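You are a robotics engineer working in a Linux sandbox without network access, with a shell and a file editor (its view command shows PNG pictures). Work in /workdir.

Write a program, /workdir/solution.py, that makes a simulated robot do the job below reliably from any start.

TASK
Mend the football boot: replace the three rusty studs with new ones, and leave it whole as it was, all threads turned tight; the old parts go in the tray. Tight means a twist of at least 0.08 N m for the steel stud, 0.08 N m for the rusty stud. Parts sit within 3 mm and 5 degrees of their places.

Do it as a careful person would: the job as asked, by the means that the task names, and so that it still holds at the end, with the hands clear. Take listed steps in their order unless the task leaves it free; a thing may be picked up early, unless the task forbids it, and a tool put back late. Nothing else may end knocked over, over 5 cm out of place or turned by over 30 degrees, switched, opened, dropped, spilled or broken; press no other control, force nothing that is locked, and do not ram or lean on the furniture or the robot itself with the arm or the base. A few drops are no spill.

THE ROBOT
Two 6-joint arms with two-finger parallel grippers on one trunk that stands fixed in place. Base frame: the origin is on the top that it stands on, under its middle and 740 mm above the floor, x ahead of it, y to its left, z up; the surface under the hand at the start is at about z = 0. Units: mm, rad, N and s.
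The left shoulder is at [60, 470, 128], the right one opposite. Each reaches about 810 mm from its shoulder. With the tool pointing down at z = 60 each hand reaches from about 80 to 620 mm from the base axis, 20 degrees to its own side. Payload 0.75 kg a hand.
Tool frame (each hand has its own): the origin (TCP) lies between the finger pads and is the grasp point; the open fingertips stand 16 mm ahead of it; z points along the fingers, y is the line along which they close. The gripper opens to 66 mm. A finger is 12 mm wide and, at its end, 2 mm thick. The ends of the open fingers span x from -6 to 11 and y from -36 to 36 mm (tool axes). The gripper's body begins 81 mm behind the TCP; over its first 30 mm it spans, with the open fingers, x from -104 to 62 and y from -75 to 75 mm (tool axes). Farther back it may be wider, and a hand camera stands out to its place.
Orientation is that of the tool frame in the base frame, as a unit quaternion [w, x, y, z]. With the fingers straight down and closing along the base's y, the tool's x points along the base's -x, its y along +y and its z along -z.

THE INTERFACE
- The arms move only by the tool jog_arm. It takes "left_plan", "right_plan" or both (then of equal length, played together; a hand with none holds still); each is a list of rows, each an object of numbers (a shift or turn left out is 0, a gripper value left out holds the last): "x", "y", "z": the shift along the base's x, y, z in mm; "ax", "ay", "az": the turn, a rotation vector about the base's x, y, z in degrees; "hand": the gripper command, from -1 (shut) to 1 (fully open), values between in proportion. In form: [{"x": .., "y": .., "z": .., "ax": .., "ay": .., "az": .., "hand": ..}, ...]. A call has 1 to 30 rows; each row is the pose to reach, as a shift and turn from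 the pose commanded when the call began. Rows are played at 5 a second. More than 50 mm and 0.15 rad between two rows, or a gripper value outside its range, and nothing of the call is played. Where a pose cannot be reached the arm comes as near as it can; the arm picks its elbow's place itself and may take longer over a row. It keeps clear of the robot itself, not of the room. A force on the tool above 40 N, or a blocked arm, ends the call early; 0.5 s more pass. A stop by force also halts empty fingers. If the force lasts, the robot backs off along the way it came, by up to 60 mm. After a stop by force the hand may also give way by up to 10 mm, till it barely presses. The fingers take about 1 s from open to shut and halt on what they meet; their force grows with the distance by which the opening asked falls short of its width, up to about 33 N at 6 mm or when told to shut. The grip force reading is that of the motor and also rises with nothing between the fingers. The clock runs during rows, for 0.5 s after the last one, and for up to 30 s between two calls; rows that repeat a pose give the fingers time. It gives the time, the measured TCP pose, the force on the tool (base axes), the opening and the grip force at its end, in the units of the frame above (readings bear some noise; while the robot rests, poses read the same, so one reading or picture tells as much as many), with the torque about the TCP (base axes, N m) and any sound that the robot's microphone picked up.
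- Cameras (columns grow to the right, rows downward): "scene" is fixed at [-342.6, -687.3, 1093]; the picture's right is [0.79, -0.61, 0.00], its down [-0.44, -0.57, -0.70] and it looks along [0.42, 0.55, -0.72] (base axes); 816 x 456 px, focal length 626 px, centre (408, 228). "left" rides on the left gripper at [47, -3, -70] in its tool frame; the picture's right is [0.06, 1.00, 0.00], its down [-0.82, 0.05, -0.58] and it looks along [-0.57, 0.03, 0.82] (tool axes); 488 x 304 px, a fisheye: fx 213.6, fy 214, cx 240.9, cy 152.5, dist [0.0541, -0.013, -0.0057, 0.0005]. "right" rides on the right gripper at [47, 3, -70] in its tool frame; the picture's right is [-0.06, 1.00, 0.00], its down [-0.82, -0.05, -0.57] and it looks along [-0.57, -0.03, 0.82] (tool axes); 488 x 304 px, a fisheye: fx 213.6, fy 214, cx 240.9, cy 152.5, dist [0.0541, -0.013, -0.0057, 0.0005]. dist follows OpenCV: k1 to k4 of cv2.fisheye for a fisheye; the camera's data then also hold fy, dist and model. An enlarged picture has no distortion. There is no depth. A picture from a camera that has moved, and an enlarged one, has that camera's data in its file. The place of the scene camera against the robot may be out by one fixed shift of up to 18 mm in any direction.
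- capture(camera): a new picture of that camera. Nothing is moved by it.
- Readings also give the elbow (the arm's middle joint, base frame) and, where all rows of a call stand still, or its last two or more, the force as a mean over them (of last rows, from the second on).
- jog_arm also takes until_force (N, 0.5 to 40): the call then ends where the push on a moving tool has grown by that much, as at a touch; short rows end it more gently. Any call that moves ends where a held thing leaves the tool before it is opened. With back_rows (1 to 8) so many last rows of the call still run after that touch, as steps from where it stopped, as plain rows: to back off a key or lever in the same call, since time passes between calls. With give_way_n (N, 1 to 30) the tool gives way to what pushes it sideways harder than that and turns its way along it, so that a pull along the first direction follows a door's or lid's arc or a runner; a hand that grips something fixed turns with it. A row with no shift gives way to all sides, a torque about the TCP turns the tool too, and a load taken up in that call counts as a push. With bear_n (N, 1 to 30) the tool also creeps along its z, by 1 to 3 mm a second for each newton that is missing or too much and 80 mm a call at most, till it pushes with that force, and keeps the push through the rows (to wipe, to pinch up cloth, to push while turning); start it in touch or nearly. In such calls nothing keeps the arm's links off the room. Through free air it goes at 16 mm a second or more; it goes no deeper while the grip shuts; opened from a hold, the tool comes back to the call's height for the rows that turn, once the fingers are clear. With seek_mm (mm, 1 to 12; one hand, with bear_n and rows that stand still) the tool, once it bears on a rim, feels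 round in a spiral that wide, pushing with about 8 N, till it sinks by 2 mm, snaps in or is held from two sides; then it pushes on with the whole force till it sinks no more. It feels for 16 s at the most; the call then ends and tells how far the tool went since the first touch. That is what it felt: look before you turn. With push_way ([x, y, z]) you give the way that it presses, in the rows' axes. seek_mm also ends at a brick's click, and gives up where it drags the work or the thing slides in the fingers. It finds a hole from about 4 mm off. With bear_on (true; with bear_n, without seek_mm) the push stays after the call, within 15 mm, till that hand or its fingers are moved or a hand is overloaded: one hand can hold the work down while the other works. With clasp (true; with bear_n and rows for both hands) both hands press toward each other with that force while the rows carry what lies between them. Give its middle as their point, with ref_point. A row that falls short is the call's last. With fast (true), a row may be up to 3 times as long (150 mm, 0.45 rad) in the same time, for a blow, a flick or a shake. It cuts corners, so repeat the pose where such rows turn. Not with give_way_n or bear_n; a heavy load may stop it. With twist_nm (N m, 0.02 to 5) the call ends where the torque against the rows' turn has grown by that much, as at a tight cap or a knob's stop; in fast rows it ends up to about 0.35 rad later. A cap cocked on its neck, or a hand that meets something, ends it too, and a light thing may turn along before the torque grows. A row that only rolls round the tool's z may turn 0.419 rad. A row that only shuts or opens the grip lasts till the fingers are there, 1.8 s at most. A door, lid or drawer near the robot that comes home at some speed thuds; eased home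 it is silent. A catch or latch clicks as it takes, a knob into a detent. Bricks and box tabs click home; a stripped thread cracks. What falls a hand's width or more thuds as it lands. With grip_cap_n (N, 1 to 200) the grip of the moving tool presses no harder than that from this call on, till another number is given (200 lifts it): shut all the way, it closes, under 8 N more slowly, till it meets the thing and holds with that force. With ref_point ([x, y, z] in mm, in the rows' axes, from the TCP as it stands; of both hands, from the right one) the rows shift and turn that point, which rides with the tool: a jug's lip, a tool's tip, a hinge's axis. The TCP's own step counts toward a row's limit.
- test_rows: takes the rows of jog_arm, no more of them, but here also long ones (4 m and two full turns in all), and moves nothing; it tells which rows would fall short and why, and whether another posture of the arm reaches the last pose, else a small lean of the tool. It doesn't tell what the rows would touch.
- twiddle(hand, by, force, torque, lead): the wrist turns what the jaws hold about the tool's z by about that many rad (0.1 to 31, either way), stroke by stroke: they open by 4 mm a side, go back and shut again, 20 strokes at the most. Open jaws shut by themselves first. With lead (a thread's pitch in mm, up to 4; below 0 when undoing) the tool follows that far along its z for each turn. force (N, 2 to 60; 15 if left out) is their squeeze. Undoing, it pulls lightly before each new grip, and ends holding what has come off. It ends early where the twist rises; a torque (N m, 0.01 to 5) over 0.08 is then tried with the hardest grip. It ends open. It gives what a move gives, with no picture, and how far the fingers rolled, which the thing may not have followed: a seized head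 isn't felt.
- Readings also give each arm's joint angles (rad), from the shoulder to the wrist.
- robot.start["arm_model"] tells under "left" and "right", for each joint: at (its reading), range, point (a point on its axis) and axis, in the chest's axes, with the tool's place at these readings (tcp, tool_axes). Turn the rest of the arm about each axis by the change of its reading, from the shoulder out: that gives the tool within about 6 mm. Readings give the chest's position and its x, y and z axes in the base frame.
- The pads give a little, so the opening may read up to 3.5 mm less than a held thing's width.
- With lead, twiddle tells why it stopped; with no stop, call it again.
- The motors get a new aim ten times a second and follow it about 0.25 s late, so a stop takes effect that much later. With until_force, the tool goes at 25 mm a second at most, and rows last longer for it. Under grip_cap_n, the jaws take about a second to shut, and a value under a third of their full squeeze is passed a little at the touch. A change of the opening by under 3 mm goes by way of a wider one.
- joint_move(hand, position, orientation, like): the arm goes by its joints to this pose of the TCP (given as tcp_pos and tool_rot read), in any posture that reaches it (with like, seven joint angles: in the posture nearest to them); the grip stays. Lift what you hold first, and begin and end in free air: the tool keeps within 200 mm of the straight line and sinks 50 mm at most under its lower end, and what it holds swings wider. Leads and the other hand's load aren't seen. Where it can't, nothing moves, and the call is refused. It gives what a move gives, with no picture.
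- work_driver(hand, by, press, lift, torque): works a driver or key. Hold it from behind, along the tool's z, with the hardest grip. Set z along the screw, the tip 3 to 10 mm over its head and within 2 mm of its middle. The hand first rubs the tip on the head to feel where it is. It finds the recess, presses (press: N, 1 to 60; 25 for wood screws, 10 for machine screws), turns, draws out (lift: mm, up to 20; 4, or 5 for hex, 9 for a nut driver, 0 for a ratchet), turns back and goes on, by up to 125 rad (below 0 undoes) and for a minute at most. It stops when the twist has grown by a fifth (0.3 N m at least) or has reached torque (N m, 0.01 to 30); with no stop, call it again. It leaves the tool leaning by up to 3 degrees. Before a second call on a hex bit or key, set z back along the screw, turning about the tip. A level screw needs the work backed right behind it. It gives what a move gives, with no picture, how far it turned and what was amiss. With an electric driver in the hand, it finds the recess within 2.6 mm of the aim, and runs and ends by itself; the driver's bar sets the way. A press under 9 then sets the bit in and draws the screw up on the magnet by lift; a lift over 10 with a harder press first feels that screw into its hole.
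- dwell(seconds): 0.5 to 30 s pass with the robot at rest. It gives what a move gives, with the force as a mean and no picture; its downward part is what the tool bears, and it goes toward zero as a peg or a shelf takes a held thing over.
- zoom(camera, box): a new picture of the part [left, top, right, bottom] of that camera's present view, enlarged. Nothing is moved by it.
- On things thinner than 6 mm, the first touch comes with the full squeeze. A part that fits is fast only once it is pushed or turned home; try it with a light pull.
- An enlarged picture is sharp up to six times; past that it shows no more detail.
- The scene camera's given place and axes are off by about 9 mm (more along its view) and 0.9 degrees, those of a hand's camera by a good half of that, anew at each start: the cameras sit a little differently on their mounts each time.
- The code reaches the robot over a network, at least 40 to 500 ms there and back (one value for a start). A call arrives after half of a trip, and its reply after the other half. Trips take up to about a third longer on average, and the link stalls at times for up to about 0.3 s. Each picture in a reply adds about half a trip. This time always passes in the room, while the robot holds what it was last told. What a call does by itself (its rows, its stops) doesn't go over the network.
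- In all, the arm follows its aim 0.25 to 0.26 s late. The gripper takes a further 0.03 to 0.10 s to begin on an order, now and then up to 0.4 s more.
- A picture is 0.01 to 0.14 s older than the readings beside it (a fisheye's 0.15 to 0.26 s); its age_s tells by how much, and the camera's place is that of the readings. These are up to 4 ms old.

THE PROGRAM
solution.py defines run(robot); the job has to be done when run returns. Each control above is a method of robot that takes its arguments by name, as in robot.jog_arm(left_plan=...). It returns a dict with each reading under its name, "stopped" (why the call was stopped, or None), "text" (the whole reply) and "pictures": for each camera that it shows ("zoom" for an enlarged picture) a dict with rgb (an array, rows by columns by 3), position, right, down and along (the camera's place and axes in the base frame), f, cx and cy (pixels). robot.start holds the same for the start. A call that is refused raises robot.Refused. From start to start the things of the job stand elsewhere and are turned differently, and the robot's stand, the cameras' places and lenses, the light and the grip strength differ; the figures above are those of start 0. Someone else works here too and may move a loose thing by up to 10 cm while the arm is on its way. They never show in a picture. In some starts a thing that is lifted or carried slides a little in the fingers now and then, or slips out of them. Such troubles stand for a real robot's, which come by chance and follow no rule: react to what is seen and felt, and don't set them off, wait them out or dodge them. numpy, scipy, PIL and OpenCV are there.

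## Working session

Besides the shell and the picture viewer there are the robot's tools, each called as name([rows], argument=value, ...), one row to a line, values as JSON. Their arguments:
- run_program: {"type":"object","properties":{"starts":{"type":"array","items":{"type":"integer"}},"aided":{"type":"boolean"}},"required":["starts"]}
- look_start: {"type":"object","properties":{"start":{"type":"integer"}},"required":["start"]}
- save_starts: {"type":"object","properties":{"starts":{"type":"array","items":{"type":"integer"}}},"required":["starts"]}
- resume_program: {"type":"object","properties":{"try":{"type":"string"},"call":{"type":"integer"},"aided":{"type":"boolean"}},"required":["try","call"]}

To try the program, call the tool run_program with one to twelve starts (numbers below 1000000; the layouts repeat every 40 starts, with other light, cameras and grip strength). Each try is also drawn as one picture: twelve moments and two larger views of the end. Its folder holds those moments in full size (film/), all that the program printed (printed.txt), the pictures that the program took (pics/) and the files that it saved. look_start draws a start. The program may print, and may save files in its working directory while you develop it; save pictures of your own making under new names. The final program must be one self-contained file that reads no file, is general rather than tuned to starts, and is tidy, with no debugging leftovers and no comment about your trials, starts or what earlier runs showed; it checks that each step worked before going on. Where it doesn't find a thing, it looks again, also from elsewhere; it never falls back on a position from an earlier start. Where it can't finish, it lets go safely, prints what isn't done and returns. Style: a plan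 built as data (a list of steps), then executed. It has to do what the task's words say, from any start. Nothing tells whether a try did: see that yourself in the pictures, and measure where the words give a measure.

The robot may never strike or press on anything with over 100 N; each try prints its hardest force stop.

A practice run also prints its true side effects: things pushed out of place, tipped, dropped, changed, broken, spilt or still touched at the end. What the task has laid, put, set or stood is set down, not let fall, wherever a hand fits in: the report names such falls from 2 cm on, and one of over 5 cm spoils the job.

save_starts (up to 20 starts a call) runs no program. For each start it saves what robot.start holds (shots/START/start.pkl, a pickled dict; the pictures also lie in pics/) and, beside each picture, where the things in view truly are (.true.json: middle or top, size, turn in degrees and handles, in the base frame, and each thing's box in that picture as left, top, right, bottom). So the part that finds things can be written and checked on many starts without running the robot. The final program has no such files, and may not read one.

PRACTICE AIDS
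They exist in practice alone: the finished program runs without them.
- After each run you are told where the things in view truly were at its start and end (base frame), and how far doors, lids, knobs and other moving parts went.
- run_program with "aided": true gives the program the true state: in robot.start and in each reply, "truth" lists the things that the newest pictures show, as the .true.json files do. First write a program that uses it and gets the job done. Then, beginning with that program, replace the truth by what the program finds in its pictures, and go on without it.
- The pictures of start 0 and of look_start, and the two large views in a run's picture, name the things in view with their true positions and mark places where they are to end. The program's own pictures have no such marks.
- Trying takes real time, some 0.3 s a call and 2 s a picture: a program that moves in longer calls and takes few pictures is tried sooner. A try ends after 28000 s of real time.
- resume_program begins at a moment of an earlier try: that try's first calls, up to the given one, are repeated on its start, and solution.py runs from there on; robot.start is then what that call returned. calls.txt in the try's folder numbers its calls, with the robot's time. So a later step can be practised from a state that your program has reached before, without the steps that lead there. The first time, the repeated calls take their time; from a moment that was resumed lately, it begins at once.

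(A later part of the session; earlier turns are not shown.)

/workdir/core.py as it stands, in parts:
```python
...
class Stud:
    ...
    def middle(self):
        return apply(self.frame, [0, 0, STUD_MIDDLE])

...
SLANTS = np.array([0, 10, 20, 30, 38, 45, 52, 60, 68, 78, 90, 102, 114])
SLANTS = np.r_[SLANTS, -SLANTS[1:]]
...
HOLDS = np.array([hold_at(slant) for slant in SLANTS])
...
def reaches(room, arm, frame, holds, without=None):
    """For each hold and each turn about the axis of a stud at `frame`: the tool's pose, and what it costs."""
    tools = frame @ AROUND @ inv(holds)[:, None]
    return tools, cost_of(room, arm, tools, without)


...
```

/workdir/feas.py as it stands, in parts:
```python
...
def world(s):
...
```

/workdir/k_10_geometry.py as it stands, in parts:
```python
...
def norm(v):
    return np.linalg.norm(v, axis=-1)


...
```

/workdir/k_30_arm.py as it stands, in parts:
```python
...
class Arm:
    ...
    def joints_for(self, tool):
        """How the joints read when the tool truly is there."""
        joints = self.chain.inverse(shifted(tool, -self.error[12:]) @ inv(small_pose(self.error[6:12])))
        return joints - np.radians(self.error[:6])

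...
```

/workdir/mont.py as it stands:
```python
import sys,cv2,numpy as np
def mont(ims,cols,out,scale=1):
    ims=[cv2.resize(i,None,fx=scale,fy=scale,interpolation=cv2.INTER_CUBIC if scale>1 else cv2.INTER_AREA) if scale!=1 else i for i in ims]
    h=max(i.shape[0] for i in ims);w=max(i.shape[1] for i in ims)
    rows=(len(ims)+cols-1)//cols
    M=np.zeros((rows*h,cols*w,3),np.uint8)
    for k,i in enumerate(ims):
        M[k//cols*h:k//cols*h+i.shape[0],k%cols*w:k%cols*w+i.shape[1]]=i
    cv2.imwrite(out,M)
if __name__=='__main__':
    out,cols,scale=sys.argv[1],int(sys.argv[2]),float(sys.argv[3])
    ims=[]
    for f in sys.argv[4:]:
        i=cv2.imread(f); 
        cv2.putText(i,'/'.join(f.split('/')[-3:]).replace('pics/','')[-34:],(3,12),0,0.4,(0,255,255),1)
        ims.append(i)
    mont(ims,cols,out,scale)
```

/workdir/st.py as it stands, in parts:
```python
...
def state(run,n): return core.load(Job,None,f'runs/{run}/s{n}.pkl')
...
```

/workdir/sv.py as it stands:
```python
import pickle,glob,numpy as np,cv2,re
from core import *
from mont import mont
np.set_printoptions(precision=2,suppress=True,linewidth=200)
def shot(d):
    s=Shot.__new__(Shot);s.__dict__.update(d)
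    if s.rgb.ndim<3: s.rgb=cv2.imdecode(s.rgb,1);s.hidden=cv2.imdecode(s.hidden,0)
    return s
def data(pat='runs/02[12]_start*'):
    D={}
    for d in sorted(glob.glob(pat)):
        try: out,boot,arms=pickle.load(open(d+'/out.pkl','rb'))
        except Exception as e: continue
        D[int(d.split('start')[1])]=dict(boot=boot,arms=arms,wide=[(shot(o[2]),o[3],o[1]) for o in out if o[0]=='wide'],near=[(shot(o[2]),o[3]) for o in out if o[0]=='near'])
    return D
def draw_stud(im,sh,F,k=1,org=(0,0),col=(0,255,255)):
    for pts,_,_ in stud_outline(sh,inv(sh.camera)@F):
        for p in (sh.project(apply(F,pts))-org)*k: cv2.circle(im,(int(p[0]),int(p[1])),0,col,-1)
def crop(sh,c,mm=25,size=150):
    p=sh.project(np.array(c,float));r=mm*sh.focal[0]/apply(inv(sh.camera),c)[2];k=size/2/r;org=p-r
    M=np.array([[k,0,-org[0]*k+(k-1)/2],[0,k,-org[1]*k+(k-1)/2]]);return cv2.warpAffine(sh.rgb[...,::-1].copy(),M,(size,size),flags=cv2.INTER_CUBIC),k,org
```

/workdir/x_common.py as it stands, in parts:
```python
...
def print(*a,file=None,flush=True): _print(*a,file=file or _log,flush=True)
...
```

```bash
cd /workdir && cat k_70*.py k_80*.py k_90*.py
```

```text
# ---------------------------------------------------------------------------------------------
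# Handling studs.
# ---------------------------------------------------------------------------------------------

class Hands(Lookout):

    def holds_stud(self, arm):
        return 15.0 < arm.opening < 19.8

    def shut_on(self, arm, stud):
        arm.grip(0)
        if not self.holds_stud(arm):
            DBG('at', arm, 'gripped', arm.tool)
            if arm.opening < 15.0:
                self.lose(stud)
            raise Trouble("the fingers missed the stud")

    def socket_fix(self, arm, socket):
        """Where the boot lies by the arm's reckoning, from a look at this socket and its surroundings."""
        _, boot = self.fix(arm, seat(socket) + rings([[85, 0]], 12))
        if boot is None:
            raise Trouble("the sole was not made out from near")
        return boot

    def see_held(self, arm, turned=False):
        """Finds how the stud sits in the fingers. It may have slid; it only turns there when it is pushed."""
        tool, hold = arm.tool, arm.hold
        if not self.holds_stud(arm):
            raise Trouble("the stud has slipped out of the fingers")
        shot = arm.look_at(apply(tool, apply(hold, STUD_MIDDLE * UP) + np.vstack([22 * np.eye(3), -22 * np.eye(3)])), 0)
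        paints, band = Paints(shot, arm.table_tint, 1.5), pose(place=apply(hold, STUD_BAND * UP))
        guesses = [tool @ band @ pose(turn([0, slant, 0])) @ inv(band) @ hold for slant in (range(-30, 31, 5) if turned else [0])]
        sure, frame = find_stud(shot, paints.rust if arm.stud.rusty else paints.grey, guesses, 5, tool[:3, :3],
                                (3, 0.5, 3, 0.2, 6 if turned else 0.2, 0.2), None)
        DBG('held', arm, shot, sure, frame)
        if sure > 0.55:
            arm.hold = inv(tool) @ frame
        elif turned:
            raise Trouble("the stud in the fingers was not made out")
        else:
            self.see_held(arm, True)

    def see_loose(self, arm, stud):
        """The frame of a stud that the open fingers are about to take, by the arm's reckoning."""
        if stud.socket is not None:
            return self.room.standing_in(stud.socket, boot=self.socket_fix(arm, stud.socket))
        middle = pose(place=stud.middle)
        guesses = [middle @ pose(turn([0, 0, yaw])) @ inv(middle) @ stud.frame for yaw in range(-20, 21, 10)]
        sure, frame = self.close_look(arm, stud.middle, stud.rusty, 12, guesses, None)
        if sure < SURE:
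            self.lose(stud)
            raise Trouble("a stud is not where it was")
        stud.frame = frame
        return frame

    def lose(self, stud):
        if stud in self.room.studs:
            self.room.studs.remove(stud)
        self.last_seen = stud.middle

    def lift_off(self, arm, stud, frame):
        """Tries the gripped stud with a light pull, and lifts it if it is free."""
        low = arm.tool
        arm.slide(shifted(low, 9 * UP), 3)
        DBG('at', arm, 'pulled', low)
        if arm.tool[2, 3] < low[2, 3] + 5 or not self.holds_stud(arm):
            arm.take_aim()
            return False
        self.room.studs.remove(stud)
        arm.stud, arm.hold = stud, inv(low) @ frame
        stud.socket, stud.threaded = None, False
        arm.slide(shifted(low, HOVER * UP), 10)
        self.see_held(arm)
        return True

    def let_go(self, arm):
        """Opens the fingers without pushing the stud aside, and draws them back."""
        arm.take_aim()
        arm.grip(OPENING)
        arm.stud = arm.hold = None
        DBG('at', arm, 'released', arm.tool)
        arm.slide(backed_off(arm.tool), 10)

    def pick(self, arm, stud, slant):
        """Picks a loose stud off the table or out of a socket."""
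        if stud not in self.room.studs:
            raise Trouble("a stud is not where it was")
        hold = hold_at(slant)
        tool = cheapest(*reaches(self.room, arm, stud.frame, hold[None], stud))
        arm.grip(OPENING)
        self.travel(arm, arm.joints_for(backed_off(tool)))
        for distance in (20, 0):
            frame = self.see_loose(arm, stud)
            tool = lined_up(tool, hold, frame)
            arm.slide(backed_off(tool, distance), 10)
        arm.settle(tool)
        DBG('at', arm, 'before grip', tool)
        self.shut_on(arm, stud)
        if not self.lift_off(arm, stud, frame):
            stud.threaded = stud.socket is not None
            raise Trouble("the stud did not come along")

    def stands_fast(self, arm):
        """Whether the held stud stays put when it is pushed down and to three sides."""
        middle, places = arm.tool, []
        for push in rings([[4, -3]], 3):
            arm.slide(shifted(middle, push))
            places.append((arm.tool @ arm.hold)[:3, 3])
            if norm(np.ptp(places, axis=0)) > 1.8:
                break
        DBG('yield', arm, np.ptp(places, axis=0))
        return norm(np.ptp(places, axis=0)) <= 1.8

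    def put_in(self, arm, socket):
        """Stands the held stud in a socket, on the start of its thread."""
        room, stud = self.room, arm.stud
        tool = cheapest(*reaches(room, arm, room.standing_in(socket), arm.hold[None]))
        self.travel(arm, arm.joints_for(shifted(tool, HOVER * UP)))
        for attempt in range(5):
            for height in (14, 4):
                self.see_held(arm, attempt > 0 and height > 4)
                place = room.standing_in(socket, boot=self.socket_fix(arm, socket))
                tool = lined_up(arm.tool, arm.hold, shifted(place, height * UP))
                arm.slide(tool, 10)
            arm.settle(tool, 1.0, 4, arm.hold[:3, 3])
            DBG('at', arm, 'above', tool)
            arm.slide(shifted(tool, -7 * UP), 3)
            DBG('at', arm, 'pressed', shifted(tool, -4 * UP))
            fast = self.stands_fast(arm)
            off = apply(inv(place), (arm.tool @ arm.hold)[:3, 3])
            DBG('off', arm, off)
            if fast and norm(off[:2]) < 4 and self.holds_stud(arm):
                stud.frame, stud.socket = room.standing_in(socket), socket
                room.studs.append(stud)
                return self.let_go(arm)
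            arm.take_aim()
            arm.slide(shifted(arm.tool, HOVER * UP), 10)
        raise Trouble("the stud does not find the hole")

    def come_to_lay(self, arm, places):
        """Carries the held stud to just above the best of these places; returns the tool's pose with the stud down."""
        self.see_held(arm)
        tool = cheapest(*layings(self.room, arm, arm.hold, places))
        self.travel(arm, arm.joints_for(shifted(tool, HOVER * UP)))
        return tool

    def set_down(self, arm, tool):
        """Lowers the held stud till it touches, lets go and looks where it has come to rest."""
        arm.slide(shifted(tool, 10 * UP), 10)
        for _ in range(3):
            arm.slide(shifted(tool, -8 * UP), 3, until_force=4)
            DBG('at', arm, 'laid', tool)
            if arm.tool[2, 3] < tool[2, 3] + 6:
                break
        self.last_seen = (arm.tool @ arm.hold)[:3, 3]
        self.let_go(arm)
        self.look_down_at(arm, self.last_seen, 260)

    def lay_in_tray(self, arm):
        room, before = self.room, self.seen_in_tray
        self.look_down_at(arm, room.tray[:3, 3], 330)
        tool = self.come_to_lay(arm, apply(room.tray, TRAY_PLACES))
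        if not self.tray_is_there(arm):
            self.last_seen, room.tray, self.sureness["tray"] = room.tray[:3, 3], None, 0.0
            raise Trouble("the tray is not where it was")
        self.set_down(arm, tool)
        if self.seen_in_tray <= before:
            raise Trouble("the stud does not show in the tray")

    def lay_aside(self, arm):
        """Sets the held stud down on an open part of the table, to be gripped anew."""
        places = np.array([[x, -arm.chain.sign * y, 0] for x in range(120, 421, 50) for y in range(0, 401, 50)], float)
        self.set_down(arm, self.come_to_lay(arm, places[self.room.distance(places + STUD_MIDDLE * UP) > 45]))

    def come_to_turn(self, arm, socket, last_joint):
        """Sets the open fingers about a socket's stud, from straight above."""
        room = self.room
        arm.grip(OPENING)
        self.travel(arm, arm.joints_for(backed_off(turning_pose(arm, room.standing_in(socket, 0), last_joint))))
        tool = turning_pose(arm, room.standing_in(socket, 0, self.socket_fix(arm, socket)), last_joint)
        arm.slide(backed_off(tool, 22))
        arm.slide(tool, 10)
        arm.settle(tool)
        return tool

    def unscrew(self, arm, socket):
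        """Turns a stud out and lifts it off."""
        stud = self.room.stud_in(socket)
        tool = self.come_to_turn(arm, socket, arm.chain.sign * STROKE / 2)
        sure_strokes, stud.tight = 6 * stud.tight, False
        for stroke in range(12):
            self.shut_on(arm, stud)
            arm.roll(-STROKE)
            if stroke >= sure_strokes and self.lift_off(arm, stud, lined_under(arm.tool, tool)):
                return
            arm.grip(OPENING)
            arm.roll(STROKE)
            arm.settle(tool, 1.5)
        raise Trouble("the stud does not come out")

    def height_of(self, arm, socket):
        """How far a stud stands out of its socket, as seen from near."""
        home = self.room.standing_in(socket, 0, self.socket_fix(arm, socket))
        shot = arm.look_at(apply(home, STUD_MIDDLE * UP + 24 * np.vstack([np.eye(3), -np.eye(3)])), 0)
        fits = [fit_stud(shot, shifted(home, height * UP), np.eye(3), (0.2, 0.2, 2, 0.1, 0.1, 0.1), with_shank=False)
                for height in (0, 2.5, 5)]
        frame, share = max(fits, key=lambda fit: fit[1])
        DBG('stud', arm, shot, share, frame)
        DBG('height', arm, apply(inv(home), frame[:3, 3]))
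        return apply(inv(home), frame[:3, 3])[2] if share > 0.5 else np.nan

    def screw_in(self, arm, socket):
        """Turns a stud home and tight."""
        stud, start = self.room.stud_in(socket), -arm.chain.sign * STROKE / 2
        tool = self.come_to_turn(arm, socket, start)
        stud.threaded, seated = True, False
        for _ in range(14):
            self.shut_on(arm, stud)
            if seated:
                arm.roll(1.0, 0.1)
            else:
                arm.slide(shifted(arm.tool, -2 * UP))
                stopped = not arm.roll(STROKE, twist_nm=0.15)
            twist = -arm.moment @ arm.tool[:3, 2]
            DBG('rolled', arm, tool, twist)
            arm.take_aim()
            arm.grip(OPENING)
            if seated and twist > 0.13:
                break
            seated = not seated and (stopped or twist > 0.12)
            arm.roll(arm.chain.sign * (start - arm.joints[5]))
            arm.settle(tool, 1.5)
        else:
            raise Trouble("the stud does not get tight")
        arm.slide(backed_off(arm.tool), 10)
        if not self.height_of(arm, socket) < 1.5:
            raise Trouble("the stud is not home")
        stud.tight, stud.frame = True, self.room.standing_in(socket, 0)


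def lined_under(tool, turning):
    """The frame of a stud that stands loose in its socket under the turning tool."""
    return pose(place=np.r_[apply(tool, [0, 0, TIP])[:2], turning[2, 3] - TIP - TURNING_HEIGHT + THREAD_LENGTH])


# ---------------------------------------------------------------------------------------------
# The plan: a list of steps, each a verb of Hands with its arguments.
# ---------------------------------------------------------------------------------------------

class Planner:
    """Finds the cheapest way to take the old studs to the tray and new ones to the sockets.

    Where one arm cannot do it all, it stands the stud in a bare socket and the other arm goes on.
    Costs are tables with a row for each arm and a column for each of SLANTS; a last column is for a stud now held.
    """

    TRAY, HANDOVER, LEFT_UNDONE = "tray", 6.0, 1000.0

    def __init__(self, room, arms):
        self.arms = arms
        self.open = [k for k in range(len(SOCKETS)) if not (room.stud_in(k) and room.stud_in(k).done)]
        self.studs = [stud for stud in room.studs + [arm.stud for arm in arms] if stud and not stud.done]
        self.free = frozenset(room.bare_sockets())
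        full = copy.copy(room)
        full.studs = [stud for stud in room.studs if stud.socket not in self.open]
        full.studs += [Stud(room.standing_in(k), False, k) for k in self.open]
        self.costs, self.turning, self.routes = {}, {}, {}
        for k in self.open:
            self.costs[k] = self.gripping(full, full.stud_in(k))
            self.turning[k] = np.array([cost_of(full, arm, turning_pose(arm, room.standing_in(k, 0), np.linspace(-1, 1, 13) * STROKE / 2),
                                                full.stud_in(k)).max() for arm in arms])
        self.costs[self.TRAY] = np.array([[np.inf if room.tray is None else
                                           layings(full, arm, HOLDS[0], apply(room.tray, TRAY_PLACES))[1].min()] for arm in arms])
        for stud in self.studs:
            self.costs[stud] = self.first_grip(full, stud)

    def gripping(self, room, stud):
        holds = [np.concatenate([HOLDS, [HOLDS[0] if arm.hold is None else arm.hold]]) for arm in self.arms]
        return np.array([reaches(room, arm, stud.frame, some, stud)[1].min(axis=1) for arm, some in zip(self.arms, holds)])

    def first_grip(self, room, stud):
        cost = np.full((len(self.arms), len(SLANTS) + 1), np.inf)
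        if self.holder(stud) is not None:
            cost[self.arms.index(self.holder(stud)), -1] = 0
        elif stud.threaded:
            cost[:, 0] = self.turning[stud.socket]
        else:
            cost[:, :-1] = (self.gripping(room, stud) if stud.socket is None else self.costs[stud.socket])[:, :-1]
        return cost

    def holder(self, stud):
        return next((arm for arm in self.arms if arm.stud is stud), None)

    def leg(self, stud, source, goal):
        """Carries a stud from where it is, or from a socket, to a socket or the tray."""
        cost = self.costs[source] + self.costs[goal]
        if source is not stud:
            cost[:, -1] = np.inf
        row, column = np.unravel_index(cost.argmin(), cost.shape)
        arm = self.arms[row]
        steps = [("lay_in_tray", arm) if goal == self.TRAY else ("put_in", arm, goal)]
        if source is stud and stud.threaded:
            steps.insert(0, ("unscrew", arm, stud.socket))
        elif column < len(SLANTS):
            steps.insert(0, ("pick", arm, stud, SLANTS[column]))
        return cost.min() + self.HANDOVER, steps

    def route(self, stud, goal, free):
        """The cost and the steps of the best way for one stud, by way of any of the free sockets."""
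        routes = [(0.0, [])] if goal == stud.socket else []
        for count in range(3):
            for between in itertools.permutations(free, count):
                stops = (stud, *between, goal)
                costs, steps = zip(*(self.leg(stud, a, b) for a, b in zip(stops, stops[1:])))
                routes.append((sum(costs), sum(steps, [])))
        cost, steps = min(routes, key=lambda route: route[0])
        if goal == self.TRAY:
            return cost, steps
        return cost + self.turning[goal].min(), steps + [("screw_in", self.arms[self.turning[goal].argmin()], goal)]

    def best(self, studs, free):
        """The cost and the steps of the best order: a held stud first, then the old ones, then the new ones."""
        first = [stud for stud in studs if self.holder(stud)] or [stud for stud in studs if stud.rusty] or studs
        plans = [] if first else [(self.LEFT_UNDONE * len(free), [])]
        for stud in first:
            others, sockets = [other for other in studs if other is not stud], free | {stud.socket} - {None}
            for goal in [self.TRAY] if stud.rusty else sockets:
                cost, steps = self.route(stud, goal, sockets - {goal})
                if np.isfinite(cost):
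                    more_cost, more_steps = self.best(others, sockets - {goal})
                    plans.append((cost + more_cost, steps + more_steps))
            if not plans:
                more_cost, more_steps = self.best(others, free)
                plans.append((self.LEFT_UNDONE + more_cost, [("lay_aside", self.holder(stud))] if self.holder(stud) else more_steps))
        return min(plans, key=lambda plan: plan[0])

    def steps(self):
        return self.best(self.studs, self.free)[1]


# ---------------------------------------------------------------------------------------------
# The job.
# ---------------------------------------------------------------------------------------------

OPENING_STEPS = [("ready",), ("find_boot",), ("learn_arms",), ("survey",)]
MOST_PLANS = 25


class Job(Hands):

    def execute(self, steps):
        for verb, *arguments in steps:
            DBG('step', self.arms[0], self, verb, arguments)
            getattr(self, verb)(*arguments)

    def back_out(self):
        """After a mishap: notes a stud that is gone from the fingers, and takes the hands out of tight places."""
        for arm in self.out:
            arm.take_aim()
            if arm.stud is not None and not self.holds_stud(arm):
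                self.last_seen = apply(arm.tool, TIP * UP)
                arm.stud = arm.hold = None
            if arm.stud is None and arm.opening < OPENING - 2:
                arm.grip(OPENING)
            if self.room.clearance(arm, arm.joints[None], arm.opening, load=arm.hold)[0] < 20:
                arm.slide(backed_off(arm.tool, HOVER) if arm.stud is None else shifted(arm.tool, HOVER * UP), 10)

    def missing(self):
        """How many old and how many new studs are not accounted for."""
        studs = [stud for stud in self.room.studs + [arm.stud for arm in self.arms] if stud is not None]
        old = self.seen_in_tray + sum(stud.rusty and not stud.in_tray for stud in studs)
        return max(0, self.old_count - old), max(0, len(SOCKETS) - sum(not stud.rusty for stud in studs))

    def search(self):
        """Looks over the table, first near the place of the last mishap, till all that is needed has been found."""
        places = np.array([[x, y, 0] for x in (110, 250, 390) for y in range(-480, 361, 140)], float)
        places = np.vstack([self.last_seen * [1, 1, 0], places])
        for place in places[np.argsort(norm(places - places[0]))]:
            if self.room.tray is not None and not any(self.missing()):
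                return
            for arm in sorted(self.arms, key=lambda arm: norm(arm.chain.shoulder - place) - 150 * (arm in self.out)):
                if self.look_down_at(arm, place, 330):
                    break

    def work(self):
        self.execute(OPENING_STEPS)
        self.old_count = sum(stud.rusty for stud in self.room.studs)
        self.last_seen = self.room.boot[:3, 3]
        self.carry_on()

    def carry_on(self):
        for _ in range(MOST_PLANS):
            try:
                self.search()
                plan = Planner(self.room, self.arms).steps()
                DBG('plan', self.arms[0], plan)
                if not plan:
                    return
                self.execute(plan)
            except Trouble as trouble:
                print("Trouble:", trouble)
                DBG('TROUBLE', self.arms[0], trouble)
                self.back_out()
```

```bash
cd /workdir && cat x_dbg.py x_5.py x_6.py build.py lg.sh st.py pl.py
```

```text
import pickle,os,time,traceback
np.set_printoptions(precision=1,suppress=True,linewidth=220)
_log=open('log.txt','w');_print=print;_n=[0];_shots=[]
def P(*a): _print(*a,file=_log,flush=True)
class Spy:
    def __init__(s,robot): s._r=robot;s.start=robot.start;s.Refused=robot.Refused;s.n=0;s.truth=[];s.time=0
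    def __getattr__(s,k):
        f=getattr(s._r,k)
        def g(**kw):
            r=f(**kw);s.n+=1;s.truth=r.get('truth',s.truth);s.time=r.get('time',s.time)
            ex=[l for l in r['text'].split('\n') if l and not l.startswith(('left','right','chest','time','truth','stops so far'))]
            ex=[e[:150] for e in ex if e!=r.get('stopped')];st=r.get('stopped') or ''
            if k!='zoom' and (ex or st and 'as was asked' not in st and 'amount asked' not in st): P('   !',s.n,k,st[:170],ex)
            return r
        return g
def near_truth(arm,p,r=45):
    return [(t['name'][0],t['centre'],t['yaw'],t['tilt']) for t in arm.robot.truth if 'stud' in t['name'] and norm(np.array(t['centre'])-p)<r]
def keep(kind,im):
    _n[0]+=1;os.makedirs('d',exist_ok=True);cv2.imwrite('d/%03d_%s.jpg'%(_n[0],kind),im,[1,92]);return _n[0]
def dots(im,shot,frame,edges,k):
    for pts,_,_ in edges:
        for p in shot.pixels(apply(frame,pts)):
            if shot.sees(p): cv2.circle(im,(int(p[0]*k),int(p[1]*k)),0,(0,255,255) if k==1 else (0,0,255),-1)
def DBG(kind,arm,*a):
    head='%d t%.0f %s %s'%(arm.robot.n,arm.robot.time,arm.name[0],kind)
    if kind=='fix':
        shot,seen,share,cov,tight,room=a;f=inv(seen@arm.mount);im=shot.rgb[...,::-1].copy()
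        dots(im,shot,f,boot_outline(shot,f,tight,room.bare_sockets() if room.studs else ()),1);n=keep(kind,im)
        P(head,'#%d'%n,'%.2f'%share,pose_gap(arm.tool,room.boot@seen),np.sqrt(np.diag(cov)).round(2).tolist())
        _shots.append((n,kind,slim(shot),dict(seen=seen,tool=arm.tool,mount=arm.mount,boot=room.boot,hold=arm.hold,tight=tight,bare=room.bare_sockets(),truth=arm.robot.truth)))
    elif kind in('stud','held'):
        shot,sure,frame=a;f=inv(shot.camera)@frame;im=shot.rgb[...,::-1].copy();dots(im,shot,f,stud_outline(shot,f),1);n=keep(kind,im);m=apply(frame,[0,0,13]);h=inv(arm.tool)@frame
        P(head,'#%d'%n,'%.2f'%sure,m,'tilt %.1f'%angle(frame[:3,2],UP),*(['band',apply(h,[0,0,10.5]),'slant %.1f side %.1f'%(slant_of(h),np.degrees(h[1,2]))] if kind=='held' else []),near_truth(arm,m,25))
        _shots.append((n,kind,slim(shot),dict(frame=frame,tool=arm.tool,mount=arm.mount,hold=arm.hold,truth=arm.robot.truth)))
    elif kind=='at':
        tag,tool=a;T=arm.tool;p=pose(place=[0,0,TIP])
        P(head,tag,pose_gap(tool@p,T@p)[:3],'q7 %.2f w %.1f'%(arm.joints[5],arm.opening),'F',arm.force,'Mz %.2f'%(arm.moment@T[:3,2]),near_truth(arm,apply(T,[0,0,TIP]),30))
    elif kind=='wide':
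        shot,room=a;n=keep(kind,shot.rgb[...,::-1]);P(head,'#%d'%n);_shots.append((n,kind,slim(shot),dict(tray=room.tray,boot=room.boot,truth=arm.robot.truth,hold=arm.hold)))
    elif kind=='step':
        b,verb,args=a;P('=====',head,stepname((verb,*args)))
        if b.room.surveyed: save(b,'s%d'%arm.robot.n)
    elif kind=='rolled':
        if abs(a[1])>.09 or abs(arm.joints[5])<2.7: DBG('at',arm,'rolled',a[0])
    elif kind=='plan': P(head,'; '.join(stepname(x) for x in a[0]))
    else: P(head,*a)
def stepname(st): return ' '.join((a.name[0] if isinstance(a,Arm) else str(a.middle.round()) if isinstance(a,Stud) else str(a)) for a in st)
def slim(shot):
    d=dict(shot.__dict__);d['rgb']=cv2.imencode('.png',shot.rgb)[1];d['hidden']=cv2.imencode('.png',shot.hidden)[1];return d
def dump(): pickle.dump(_shots,open('shots.pkl','wb'))
def save(b,tag):
    st=dict(b.__dict__);keepers=[(a,a.robot) for a in b.arms]
    for a in b.arms: a.robot=None;a.reply={k:v for k,v in a.reply.items() if k!='pictures'}
    open(tag+'.pkl','wb').write(pickle.dumps(_plain(st)))
    for a,r in keepers: a.robot=r
def _plain(o,memo=None):
    memo={} if memo is None else memo
    if id(o) in memo: return memo[id(o)]
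    if type(o).__name__ in('Arm','Room','Stud','Shot','Kinematics'):
        d=memo[id(o)]={'__c':type(o).__name__};d.update({k:_plain(v,memo) for k,v in o.__dict__.items()});return d
    if isinstance(o,dict): return {k:_plain(v,memo) for k,v in o.items()}
    if isinstance(o,list): return [_plain(v,memo) for v in o]
    return o
def _rich(o,memo):
    if id(o) in memo: return memo[id(o)]
    if isinstance(o,dict) and '__c' in o:
        c=globals()[o['__c']];x=memo[id(o)]=c.__new__(c);x.__dict__.update({k:_rich(v,memo) for k,v in o.items() if k!='__c'});return x
    if isinstance(o,dict): return {k:_rich(v,memo) for k,v in o.items()}
    if isinstance(o,list): return [_rich(v,memo) for v in o]
    return o
def load(cls,robot,f):
    b=cls.__new__(cls);b.__dict__.update(_rich(pickle.load(open(f,'rb')),{}))
    for a in b.arms:
        a.robot=robot
        if robot is not None: a.note(robot.start);a.take_aim()
    return b
def run(robot):
    robot=Spy(robot);b=None
    try:
        b=Job(robot);b.work()
        for a in b.out: b.park(a)
    except Exception: P(traceback.format_exc());_print('CRASH')
    dump()
def run(robot):
    robot=Spy(robot)
    try:
        b=load(Job,robot,'/workdir/runs/026_start0/s236.pkl');room=b.room;arm=b.arms[0];socket=5
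        tool = cheapest(*reaches(room, arm, room.standing_in(socket), arm.hold[None]))
        b.travel(arm, arm.joints_for(shifted(tool, HOVER * UP)))
        for off in [(0,0),(1.5,0),(0,2.5),(3.5,0),(0,-4),(-5,0),(4,4),(0,7),(0,0)]:
            P('OFFSET',off)
            for height in (12,4):
                b.see_held(arm);boot=b.socket_fix(arm,socket)
                tool = lined_up(arm.tool, arm.hold, shifted(room.standing_in(socket, THREAD_LENGTH + height, boot),[*off,0]))
                arm.slide(tool, 10)
            arm.settle(tool, 0.8, point=arm.hold[:3, 3])
            arm.slide(shifted(tool, -7 * UP), 3)
            DBG('at', arm, 'pressed', shifted(tool, -4 * UP))
            P('yield',b.yields(arm))
            arm.take_aim()
            DBG('at', arm, 'relaxed', shifted(tool, -4 * UP))
            arm.slide(shifted(arm.tool, 12 * UP), 4)
    except Exception: P(traceback.format_exc())
    dump()
import glob,sys
lib=''.join(open(f).read() for f in sorted(glob.glob('/workdir/k_*.py')))
open('/workdir/core.py','w').write(lib)
if len(sys.argv)>1: open('/workdir/solution.py','w').write(lib+''.join(open(f).read() for f in sys.argv[1:] if f!='final'))
#!/bin/bash
# lg.sh run from to [filter-out]
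awk -v a=$2 -v b=$3 '{n=($1=="=====")?$2:($1=="!")?$2:$1; if(n+0==n) cur=n; if(cur>=a&&cur<=b) print}' runs/$1/log.txt | grep -v -e "box block" -e "^ *! [0-9]* [a-z_]*  *..stops so far"  -e "box tray 0.00" ${4:+-e "$4"} | sed 's/  */ /g; s/\] \[[0-9]*\.[0-9]*, .*\]$/]/; s/\.0\([],)]\)/\1/g; s/q7 [^ ]* //' | cut -c1-${W:-175}
from sv import *
import core
exec(open('x_dbg.py').read().replace("_log=open('log.txt','w')","_log=None"),core.__dict__)
def state(run,n): return core.load(Job,None,f'runs/{run}/s{n}.pkl')
def shots(run): return {n:(k,shot(d),e) for n,k,d,e in pickle.load(open(f'runs/{run}/shots.pkl','rb'))}
from feas import *
def name(st): return ' '.join((a.name[0] if isinstance(a,Arm) else 's' if isinstance(a,Stud) else str(a)) for a in st).replace('lay_in_tray','TRAY').replace('unscrew','U').replace('screw_in','S').replace('put_in','in')
rng=np.random.default_rng(int(sys.argv[1]))
for s in map(int,sys.argv[2:]) if len(sys.argv)>2 else range(40):
    arms,room,loose=world(s);arms=arms[::-1];room.block=room.boot@pose(place=[20,-275,0])
    for t in loose: room.studs.append(Stud(resting(t['centre'][:2]+[0],rng.uniform(0,360),min(RESTING_TILTS,key=lambda a:abs(a-t['tilt']))),False))
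    t=time.time();p=Planner(room,arms);c,steps=p.best(p.studs,p.free)
    print(s,len(loose),room.tray is not None,'%.0f %.1fs'%(c,time.time()-t),'; '.join(name(x) for x in steps))
```

```bash
cd /workdir && ls runs | tail -12 && grep -n -e "=====" -e TROUBLE -e " plan " runs/028_start13/log.txt | cut -c1-220 | head -60
```

```text
024_start12
024_start2
024_start22
025_start2
026_start0
027_start0
028_start1
028_start13
028_start19
028_start2
028_start22
028_start31
1:===== 0 t0 r step ready
2:===== 10 t12 r step find_boot
3:===== 14 t23 r step learn_arms
12:===== 34 t73 r step survey
42:58 t110 r plan unscrew r 1; lay_in_tray r; unscrew r 2; lay_in_tray r; unscrew l 5; lay_in_tray l; pick r [ 186. -215.   14.] 0; put_in r 1; screw_in r 1; pick r [ 143. -356.   12.] 0; put_in r 2; screw_in r 2
43:===== 58 t110 r step unscrew r 1
47:===== 102 t200 r step lay_in_tray r
61:===== 116 t218 r step unscrew r 2
65:===== 164 t314 r step lay_in_tray r
82:===== 181 t335 r step unscrew l 5
86:===== 237 t442 r step lay_in_tray l
103:===== 254 t463 r step pick r [ 186. -215.   14.] 0
109:===== 265 t482 r step put_in r 1
119:===== 281 t506 r step screw_in r 1
126:===== 340 t607 r step pick r [ 143. -356.   12.] 0
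131:355 t625 r TROUBLE the fingers missed the stud
136:361 t631 r plan pick r [ 142. -359.   14.] 0; put_in r 2; screw_in r 2
137:===== 361 t631 r step pick r [ 142. -359.   14.] 0
142:376 t651 r TROUBLE the fingers missed the stud
148:382 t655 r plan pick r [ 143. -359.   13.] 0; put_in r 2; screw_in r 2
149:===== 382 t655 r step pick r [ 143. -359.   13.] 0
154:397 t677 r TROUBLE the fingers missed the stud
159:402 t681 r plan pick r [ 142. -359.   14.] 0; put_in r 2; screw_in r 2
160:===== 402 t681 r step pick r [ 142. -359.   14.] 0
165:417 t702 r TROUBLE the fingers missed the stud
170:422 t707 r plan pick r [ 143. -359.   13.] 0; put_in r 2; screw_in r 2
171:===== 422 t707 r step pick r [ 143. -359.   13.] 0
176:437 t727 r TROUBLE the fingers missed the stud
181:442 t732 r plan pick r [ 143. -360.   14.] 0; put_in r 2; screw_in r 2
182:===== 442 t732 r step pick r [ 143. -360.   14.] 0
187:457 t752 r TROUBLE the fingers missed the stud
193:463 t756 r plan pick r [ 142. -359.   13.] 0; put_in r 2; screw_in r 2
194:===== 463 t756 r step pick r [ 142. -359.   13.] 0
199:478 t778 r TROUBLE the fingers missed the stud
204:483 t782 r plan pick r [ 142. -358.   13.] 0; put_in r 2; screw_in r 2
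205:===== 483 t782 r step pick r [ 142. -358.   13.] 0
210:498 t803 r TROUBLE the fingers missed the stud
215:503 t807 r plan pick r [ 143. -358.   14.] 0; put_in r 2; screw_in r 2
216:===== 503 t807 r step pick r [ 143. -358.   14.] 0
221:518 t828 r TROUBLE the fingers missed the stud
226:523 t832 r plan pick r [ 142. -358.   14.] 0; put_in r 2; screw_in r 2
227:===== 523 t832 r step pick r [ 142. -358.   14.] 0
232:538 t853 r TROUBLE the fingers missed the stud
237:543 t857 r plan pick r [ 142. -359.   13.] 0; put_in r 2; screw_in r 2
238:===== 543 t857 r step pick r [ 142. -359.   13.] 0
243:558 t878 r TROUBLE the fingers missed the stud
248:563 t882 r plan pick r [ 142. -359.   13.] 0; put_in r 2; screw_in r 2
249:===== 563 t882 r step pick r [ 142. -359.   13.] 0
254:578 t902 r TROUBLE the fingers missed the stud
260:584 t907 r plan pick r [ 142. -359.   13.] 0; put_in r 2; screw_in r 2
261:===== 584 t907 r step pick r [ 142. -359.   13.] 0
266:599 t929 r TROUBLE the fingers missed the stud
272:605 t934 r plan pick r [ 142. -359.   13.] 0; put_in r 2; screw_in r 2
273:===== 605 t934 r step pick r [ 142. -359.   13.] 0
278:620 t955 r TROUBLE the fingers missed the stud
283:625 t960 r plan pick r [ 143. -358.   13.] 0; put_in r 2; screw_in r 2
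284:===== 625 t960 r step pick r [ 143. -358.   13.] 0
289:640 t980 r TROUBLE the fingers missed the stud
294:645 t984 r plan pick r [ 143. -359.   14.] 0; put_in r 2; screw_in r 2
295:===== 645 t984 r step pick r [ 143. -359.   14.] 0
```

```bash
cd /workdir && ./lg.sh 028_start13 34 58; ./lg.sh 028_start13 340 380; ls runs/028_start13/
```

```text
34 t73 l fix #8 0.94 [ 1. 0.8 -1.3 0.1 0.1 0.2]
===== 34 t73 r step survey
36 t78 l wide #9
36 t78 l box tray 0.92 [168.8 243.1 4.1]
37 t78 l stud #10 0.95 [305.4 60.8 14.3] tilt 0.0 [('s', [306, 62, 13], -128, 0)]
39 t84 l wide #11
39 t84 l box tray 0.63 [169.4 247. -0.6]
42 t91 r wide #12
43 t91 r stud #13 0.31 [43.3 15.7 9.4] tilt 90.0 []
44 t91 r stud #14 0.53 [203.6 193.9 13.8] tilt 114.0 []
46 t97 r wide #15
47 t97 r stud #16 0.48 [-51.2 -22.4 9.7] tilt 114.0 []
48 t97 r stud #17 0.97 [ 186.4 -214.6 14. ] tilt 0.0 [('s', [184, -218, 13], -60, 0)]
49 t97 r stud #18 0.95 [ 143.4 -355.8 12.3] tilt 0.0 [('s', [139, -359, 13], 115, 0)]
52 t104 r wide #19
54 t107 r wide #20
56 t110 r wide #21
57 t110 r stud #22 0.27 [ 188.9 -287.8 9.5] tilt 90.0 []
58 t110 r stud #23 0.25 [ 190.2 -359.1 9.7] tilt 90.0 []
58 t110 r plan unscrew r 1; lay_in_tray r; unscrew r 2; lay_in_tray r; unscrew l 5; lay_in_tray l; pick r [ 186. -215. 14.] 0; put_in r 1; screw_in r 1; pick r [ 143. -356. 12
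===== 58 t110 r step unscrew r 1
340 t607 r stud #61 0.85 [ 268.1 -128. 164.3] tilt 0.2 [('s', [267, -130, 164], -164, 0)]
340 t607 r height [0.1 0. 0.4]
===== 340 t607 r step pick r [ 143. -356. 12.] 0
343 t612 r stud #62 0.95 [ 143.1 -357.8 13.9] tilt 0.0 [('s', [139, -359, 13], 115, 0)]
345 t614 r stud #63 0.95 [ 142.9 -357.8 13.5] tilt 0.1 [('s', [139, -359, 13], 115, 0)]
354 t624 r at before grip [-0.1 1.6 22.5] w 32.5 F [ 1.6 2. -1.3] Mz -0.01 [('s', [139, -359, 13], 115, 0)]
355 t625 r at gripped [0. 0. 0.] w 0.0 F [0.9 1.7 0.6] Mz 0.07 [('s', [139, -359, 13], 115, 0)]
355 t625 r TROUBLE the fingers missed the stud
360 t631 r wide #64
361 t631 r stud #65 0.95 [ 142.4 -358.5 13.6] tilt 0.0 [('s', [139, -359, 13], 115, 0)]
361 t631 r plan pick r [ 142. -359. 14.] 0; put_in r 2; screw_in r 2
===== 361 t631 r step pick r [ 142. -359. 14.] 0
364 t638 r stud #66 0.96 [ 142.9 -357.8 14.5] tilt 0.0 [('s', [139, -359, 13], 115, 0)]
366 t639 r stud #67 0.96 [ 142.9 -357.7 14. ] tilt 0.1 [('s', [139, -359, 13], 115, 0)]
375 t649 r at before grip [ 3.5 3.4 34.9] w 31.8 F [1.7 1.5 1.2] Mz 0.05 [('s', [139, -359, 13], 115, 0)]
376 t651 r at gripped [0. 0. 0.] w 0.2 F [ 1. 1.1 -0.1] Mz 0.00 [('s', [139, -359, 13], 115, 0)]
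376 t651 r TROUBLE the fingers missed the stud
380 t655 r wide #68
calls.txt
d
film
film.png
log.txt
pics
printed.txt
s102.pkl
s116.pkl
s164.pkl
s181.pkl
s237.pkl
s254.pkl
s265.pkl
s281.pkl
s340.pkl
s361.pkl
s382.pkl
s402.pkl
s422.pkl
s442.pkl
s463.pkl
s483.pkl
s503.pkl
s523.pkl
s543.pkl
s563.pkl
s58.pkl
s584.pkl
s605.pkl
s625.pkl
s645.pkl
s665.pkl
s685.pkl
s705.pkl
s725.pkl
s745.pkl
s765.pkl
s785.pkl
s806.pkl
s826.pkl
shots.pkl
solution.py
```

```bash
cd /workdir && sed -n 340,358p runs/028_start13/calls.txt | cut -c1-250; python3 - <<'E'
from st import *
np.set_printoptions(precision=2,suppress=True)
b=state('028_start13',340);arm=b.arms[0];room=b.room
stud=[s for s in room.studs if s.socket is None and not s.rusty]
print([s.middle for s in stud])
s=[x for x in stud if x.middle[1]<-300][0]
tools,cost=reaches(room,arm,s.frame,HOLDS,s)
for k,sl in enumerate(SLANTS): print(sl,cost[k].min(),cost[k].argmin(), arm.joints_for(tools[k,cost[k].argmin()]))
print(arm.chain.limits)
print(tools[0,cost[0].argmin()])
E
```

```text
340 607.9 s zoom
341 609.1 s jog_arm
342 612.3 s jog_arm
343 612.6 s zoom
344 614.0 s jog_arm
345 614.3 s zoom
346 615.7 s jog_arm
347 616.7 s jog_arm
348 617.6 s jog_arm
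349 618.7 s jog_arm
350 619.7 s jog_arm
351 620.7 s jog_arm
352 621.7 s jog_arm
353 622.6 s jog_arm
354 623.6 s jog_arm
355 625.0 s jog_arm
356 626.0 s joint_move
357 627.4 s jog_arm
358 628.7 s jog_arm
[array([305.37,  60.77,  14.3 ]), array([ 143.4 , -355.76,   12.29])]
0 1.6252879439526775 8 [ 0.94 -0.44  2.76 -0.04  0.86 -0.46]
10 1.954545412567748 29 [ 1.12 -0.36  2.71 -0.2   0.94  2.44]
20 2.5348742217201314 16 [ 0.56 -0.27  2.69  0.29  1.   -2.46]
30 3.5573659799506667 16 [ 0.42 -0.14  2.63  0.36  1.1  -2.65]
38 4.67895039961005 15 [ 0.27 -0.07  2.64  0.46  1.15 -2.71]
45 5.962869309631336 31 [ 1.62  0.07  2.56 -0.51  1.25  2.81]
52 7.560480855401982 31 [ 1.66  0.18  2.51 -0.52  1.32  2.87]
60 inf 0 [ 2.27  0.15  2.83 -0.85  1.17  3.  ]
68 inf 0 [ 2.33  0.33  2.79 -0.84  1.23  3.11]
78 inf 0 [ 2.38  0.54  2.73 -0.82  1.3  -3.07]
90 inf 0 [ 2.41  0.76  2.64 -0.79  1.4  -2.97]
102 inf 0 [ 2.39  0.97  2.55 -0.77  1.52 -2.9 ]
114 inf 0 [ 2.34  1.16  2.47 -0.76  1.66 -2.82]
-10 1.8664101558397344 8 [ 1.03 -0.29  2.66 -0.11  0.97 -0.32]
-20 2.108675707648831 8 [ 1.09 -0.14  2.57 -0.15  1.09 -0.24]
-30 2.3470922412333772 8 [ 1.13  0.01  2.47 -0.17  1.21 -0.19]
-38 2.530360390332775 8 [ 1.16  0.12  2.4  -0.19  1.3  -0.16]
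-45 2.6819133677185145 9 [ 1.26  0.21  2.37 -0.25  1.37 -0.18]
-52 inf 0 [0.42 0.27 2.39 0.31 1.39 0.19]
-60 inf 0 [0.4  0.38 2.33 0.32 1.48 0.15]
-68 inf 0 [0.38 0.49 2.28 0.33 1.56 0.13]
-78 inf 0 [0.37 0.63 2.22 0.34 1.67 0.1 ]
-90 inf 0 [0.37 0.78 2.15 0.35 1.8  0.06]
-102 inf 0 [0.37 0.93 2.1  0.36 1.92 0.03]
-114 inf 0 [ 0.39  1.07  2.06  0.37  2.04 -0.  ]
[[-3.05  3.05]
 [-1.82  1.22]
 [ 0.03  3.11]
 [-3.05  3.05]
 [-1.83  2.2 ]
 [-3.05  3.05]]
[[  -0.18   -0.98   -0.    143.62]
 [  -0.98    0.18   -0.   -354.58]
 [   0.      0.     -1.     20.29]
 [   0.      0.      0.      1.  ]]
```

View /workdir/runs/028_start13/film.png

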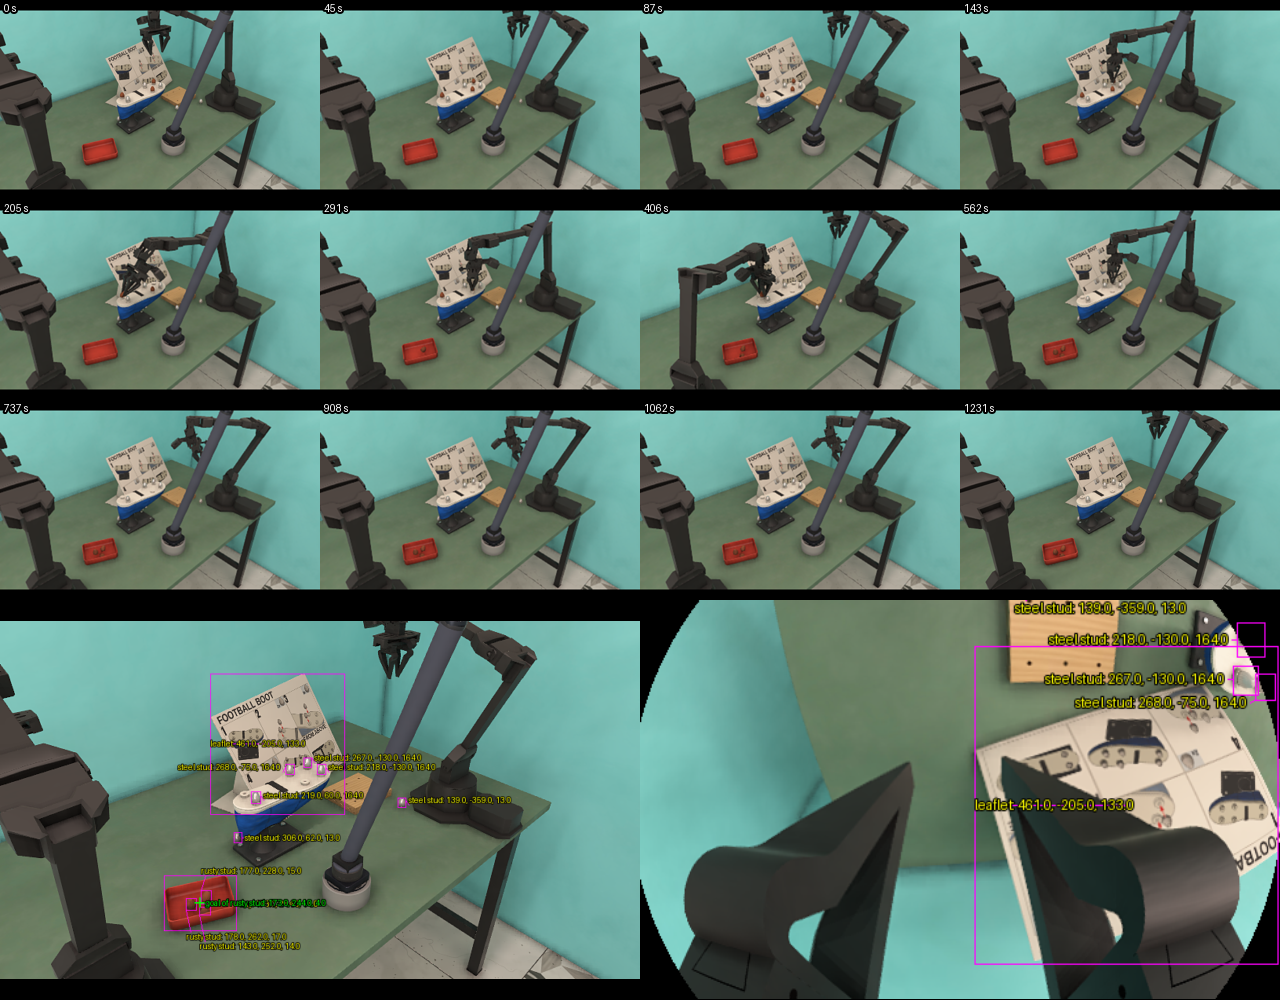

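```bash
cd /workdir && cat sv.py feas.py | head -90; python3 - <<'E'
from feas import *
for s in range(40):
    arms,room,loose=world(s)
    print(s,room.boot[:2,3].round(),[(t['centre'][:2],t['tilt'],int(norm(np.array(t['centre'][:2])-[60,-470])),int(norm(t['centre'][:2]))) for t in loose if norm(np.array(t['centre'][:2])-[60,-470])<230 or norm(t['centre'][:2])<170])
E
```

```text
import pickle,glob,numpy as np,cv2,re
from core import *
from mont import mont
np.set_printoptions(precision=2,suppress=True,linewidth=200)
def shot(d):
    s=Shot.__new__(Shot);s.__dict__.update(d)
    if s.rgb.ndim<3: s.rgb=cv2.imdecode(s.rgb,1);s.hidden=cv2.imdecode(s.hidden,0)
    return s
def data(pat='runs/02[12]_start*'):
    D={}
    for d in sorted(glob.glob(pat)):
        try: out,boot,arms=pickle.load(open(d+'/out.pkl','rb'))
        except Exception as e: continue
        D[int(d.split('start')[1])]=dict(boot=boot,arms=arms,wide=[(shot(o[2]),o[3],o[1]) for o in out if o[0]=='wide'],near=[(shot(o[2]),o[3]) for o in out if o[0]=='near'])
    return D
def draw_stud(im,sh,F,k=1,org=(0,0),col=(0,255,255)):
    for pts,_,_ in stud_outline(sh,inv(sh.camera)@F):
        for p in (sh.project(apply(F,pts))-org)*k: cv2.circle(im,(int(p[0]),int(p[1])),0,col,-1)
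def crop(sh,c,mm=25,size=150):
    p=sh.project(np.array(c,float));r=mm*sh.focal[0]/apply(inv(sh.camera),c)[2];k=size/2/r;org=p-r
    M=np.array([[k,0,-org[0]*k+(k-1)/2],[0,k,-org[1]*k+(k-1)/2]]);return cv2.warpAffine(sh.rgb[...,::-1].copy(),M,(size,size),flags=cv2.INTER_CUBIC),k,org
import json,pickle,time,sys
from core import *
np.set_printoptions(precision=1,suppress=True,linewidth=220)
def truth(s):
    T={}
    for c in ('scene','left','right'):
        for t in json.load(open(f'shots/{s}/pics/000_{c}.true.json'))['things']: T[(t['name'],tuple(t.get('centre',t.get('top'))))]=t
    return list(T.values())
class R: pass
def world(s):
    r=R();r.start=pickle.load(open(f'shots/{s}/start.pkl','rb'));arms=[Arm(r,n) for n in('left','right')]
    room=Room([a.chain.shoulder for a in arms]);room.surveyed=True;T=truth(s)
    h=max((t['centre'] for t in T if 'rusty' in t['name']),key=lambda c:c[1]);room.boot=pose(place=[h[0]-21,h[1]-95,0])
    for t in T:
        if t['name']=='tray': room.tray=pose(turn([0,0,t['yaw']]),t['centre'][:2]+[0])
        if t['name']=='leaflet': room.leaflet=pose(turn([0,0,t['yaw']+90]),t['centre'][:2]+[0])@pose(place=[-96,0,0])
    for k in range(6): room.studs.append(Stud(room.boot@pose(place=seat(k)),k in(1,2,5),k))
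    loose=[t for t in T if 'stud' in t['name'] and t['centre'][2]<50]
    return arms,room,loose
def show(c): 
    m=c.min(1);return ' '.join('%d:%.1f'%(SLANTS[i],m[i]) for i in np.argsort(SLANTS) if np.isfinite(m[i]))
if __name__=='__main__':
  for s in map(int,sys.argv[1:]):
    arms,room,loose=world(s);print('==',s,room.boot[:2,3])
    for k in(1,2,5):
        for a in arms:
            t=time.time();_,c=reaches(room,a,room.boot@pose(place=seat(k)+[0,0,5]),HOLDS,room.studs[k]);print(' socket',k,a.name,show(c))
    for t in loose:
        for yaw in ([0] if t['tilt']==0 else range(0,360,45)):
            F=pose(turn([0,0,yaw])@turn([0,t['tilt'],0]),t['centre'])@pose(place=[0,0,-13])
            for a in arms:
                t0=time.time();c=show(reaches(room,a,F,HOLDS)[1])
                if c or a.name=='right': print(' stud',t['centre'],t['tilt'],yaw,a.name,c)
  print(time.time()-t0)
0 [190.  15.] []
1 [240. -35.] [([165.0, -383.0], 90, 136, 417)]
2 [240.  15.] [([183.0, -385.0], 0, 149, 426), ([132.0, -79.0], 0, 397, 153)]
3 [290.  15.] [([246.0, -370.0], 0, 211, 444)]
4 [190.  15.] [([98.0, -86.0], 0, 385, 130)]
5 [290. -35.] []
6 [240. -35.] [([151.0, -32.0], 0, 447, 154)]
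7 [290. -85.] [([227.0, -330.0], 0, 217, 400)]
8 [240. 115.] []
9 [240. -35.] []
10 [190.  15.] [([84.0, -107.0], 0, 363, 136), ([95.0, -272.0], 114, 201, 288)]
11 [290.  65.] [([194.0, -318.0], 0, 202, 372)]
12 [290.  15.] []
13 [240. -35.] [([139.0, -359.0], 0, 136, 384)]
14 [290.  15.] []
15 [290.  15.] []
16 [240.  65.] [([151.0, -305.0], 0, 188, 340)]
17 [290.  15.] []
18 [290. -85.] [([228.0, -363.0], 0, 199, 428)]
19 [190.  65.] [([94.0, -301.0], 0, 172, 315), ([225.0, -318.0], 0, 224, 389)]
20 [290. -35.] [([209.0, -300.0], 0, 226, 365)]
21 [240. -35.] [([174.0, -298.0], 0, 206, 345)]
22 [240.  65.] [([125.0, 53.0], 0, 527, 135)]
23 [290. -35.] []
24 [240. -35.] [([159.0, -266.0], 0, 226, 309)]
25 [190. 115.] [([64.0, -124.0], 0, 346, 139)]
26 [290. 115.] []
27 [290. -85.] [([225.0, -394.0], 0, 181, 453)]
28 [290. -35.] [([200.0, -341.0], 0, 190, 395), ([218.0, -446.0], 0, 159, 496), ([227.0, -392.0], 0, 184, 452)]
29 [190.  15.] [([174.0, -363.0], 0, 156, 402), ([212.0, -362.0], 90, 186, 419)]
30 [240. -35.] []
31 [240.  65.] []
32 [290.  65.] []
33 [290. -35.] [([170.0, -357.0], 0, 157, 395), ([191.0, -315.0], 0, 202, 368)]
34 [290.  65.] [([211.0, -303.0], 0, 225, 369)]
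35 [240.  15.] [([183.0, -402.0], 0, 140, 441)]
36 [190.  15.] [([186.0, -384.0], 0, 152, 426)]
37 [240.  65.] [([167.0, -15.0], 0, 467, 167)]
38 [290.  15.] [([169.0, -301.0], 0, 201, 345)]
39 [290. -35.] []
```

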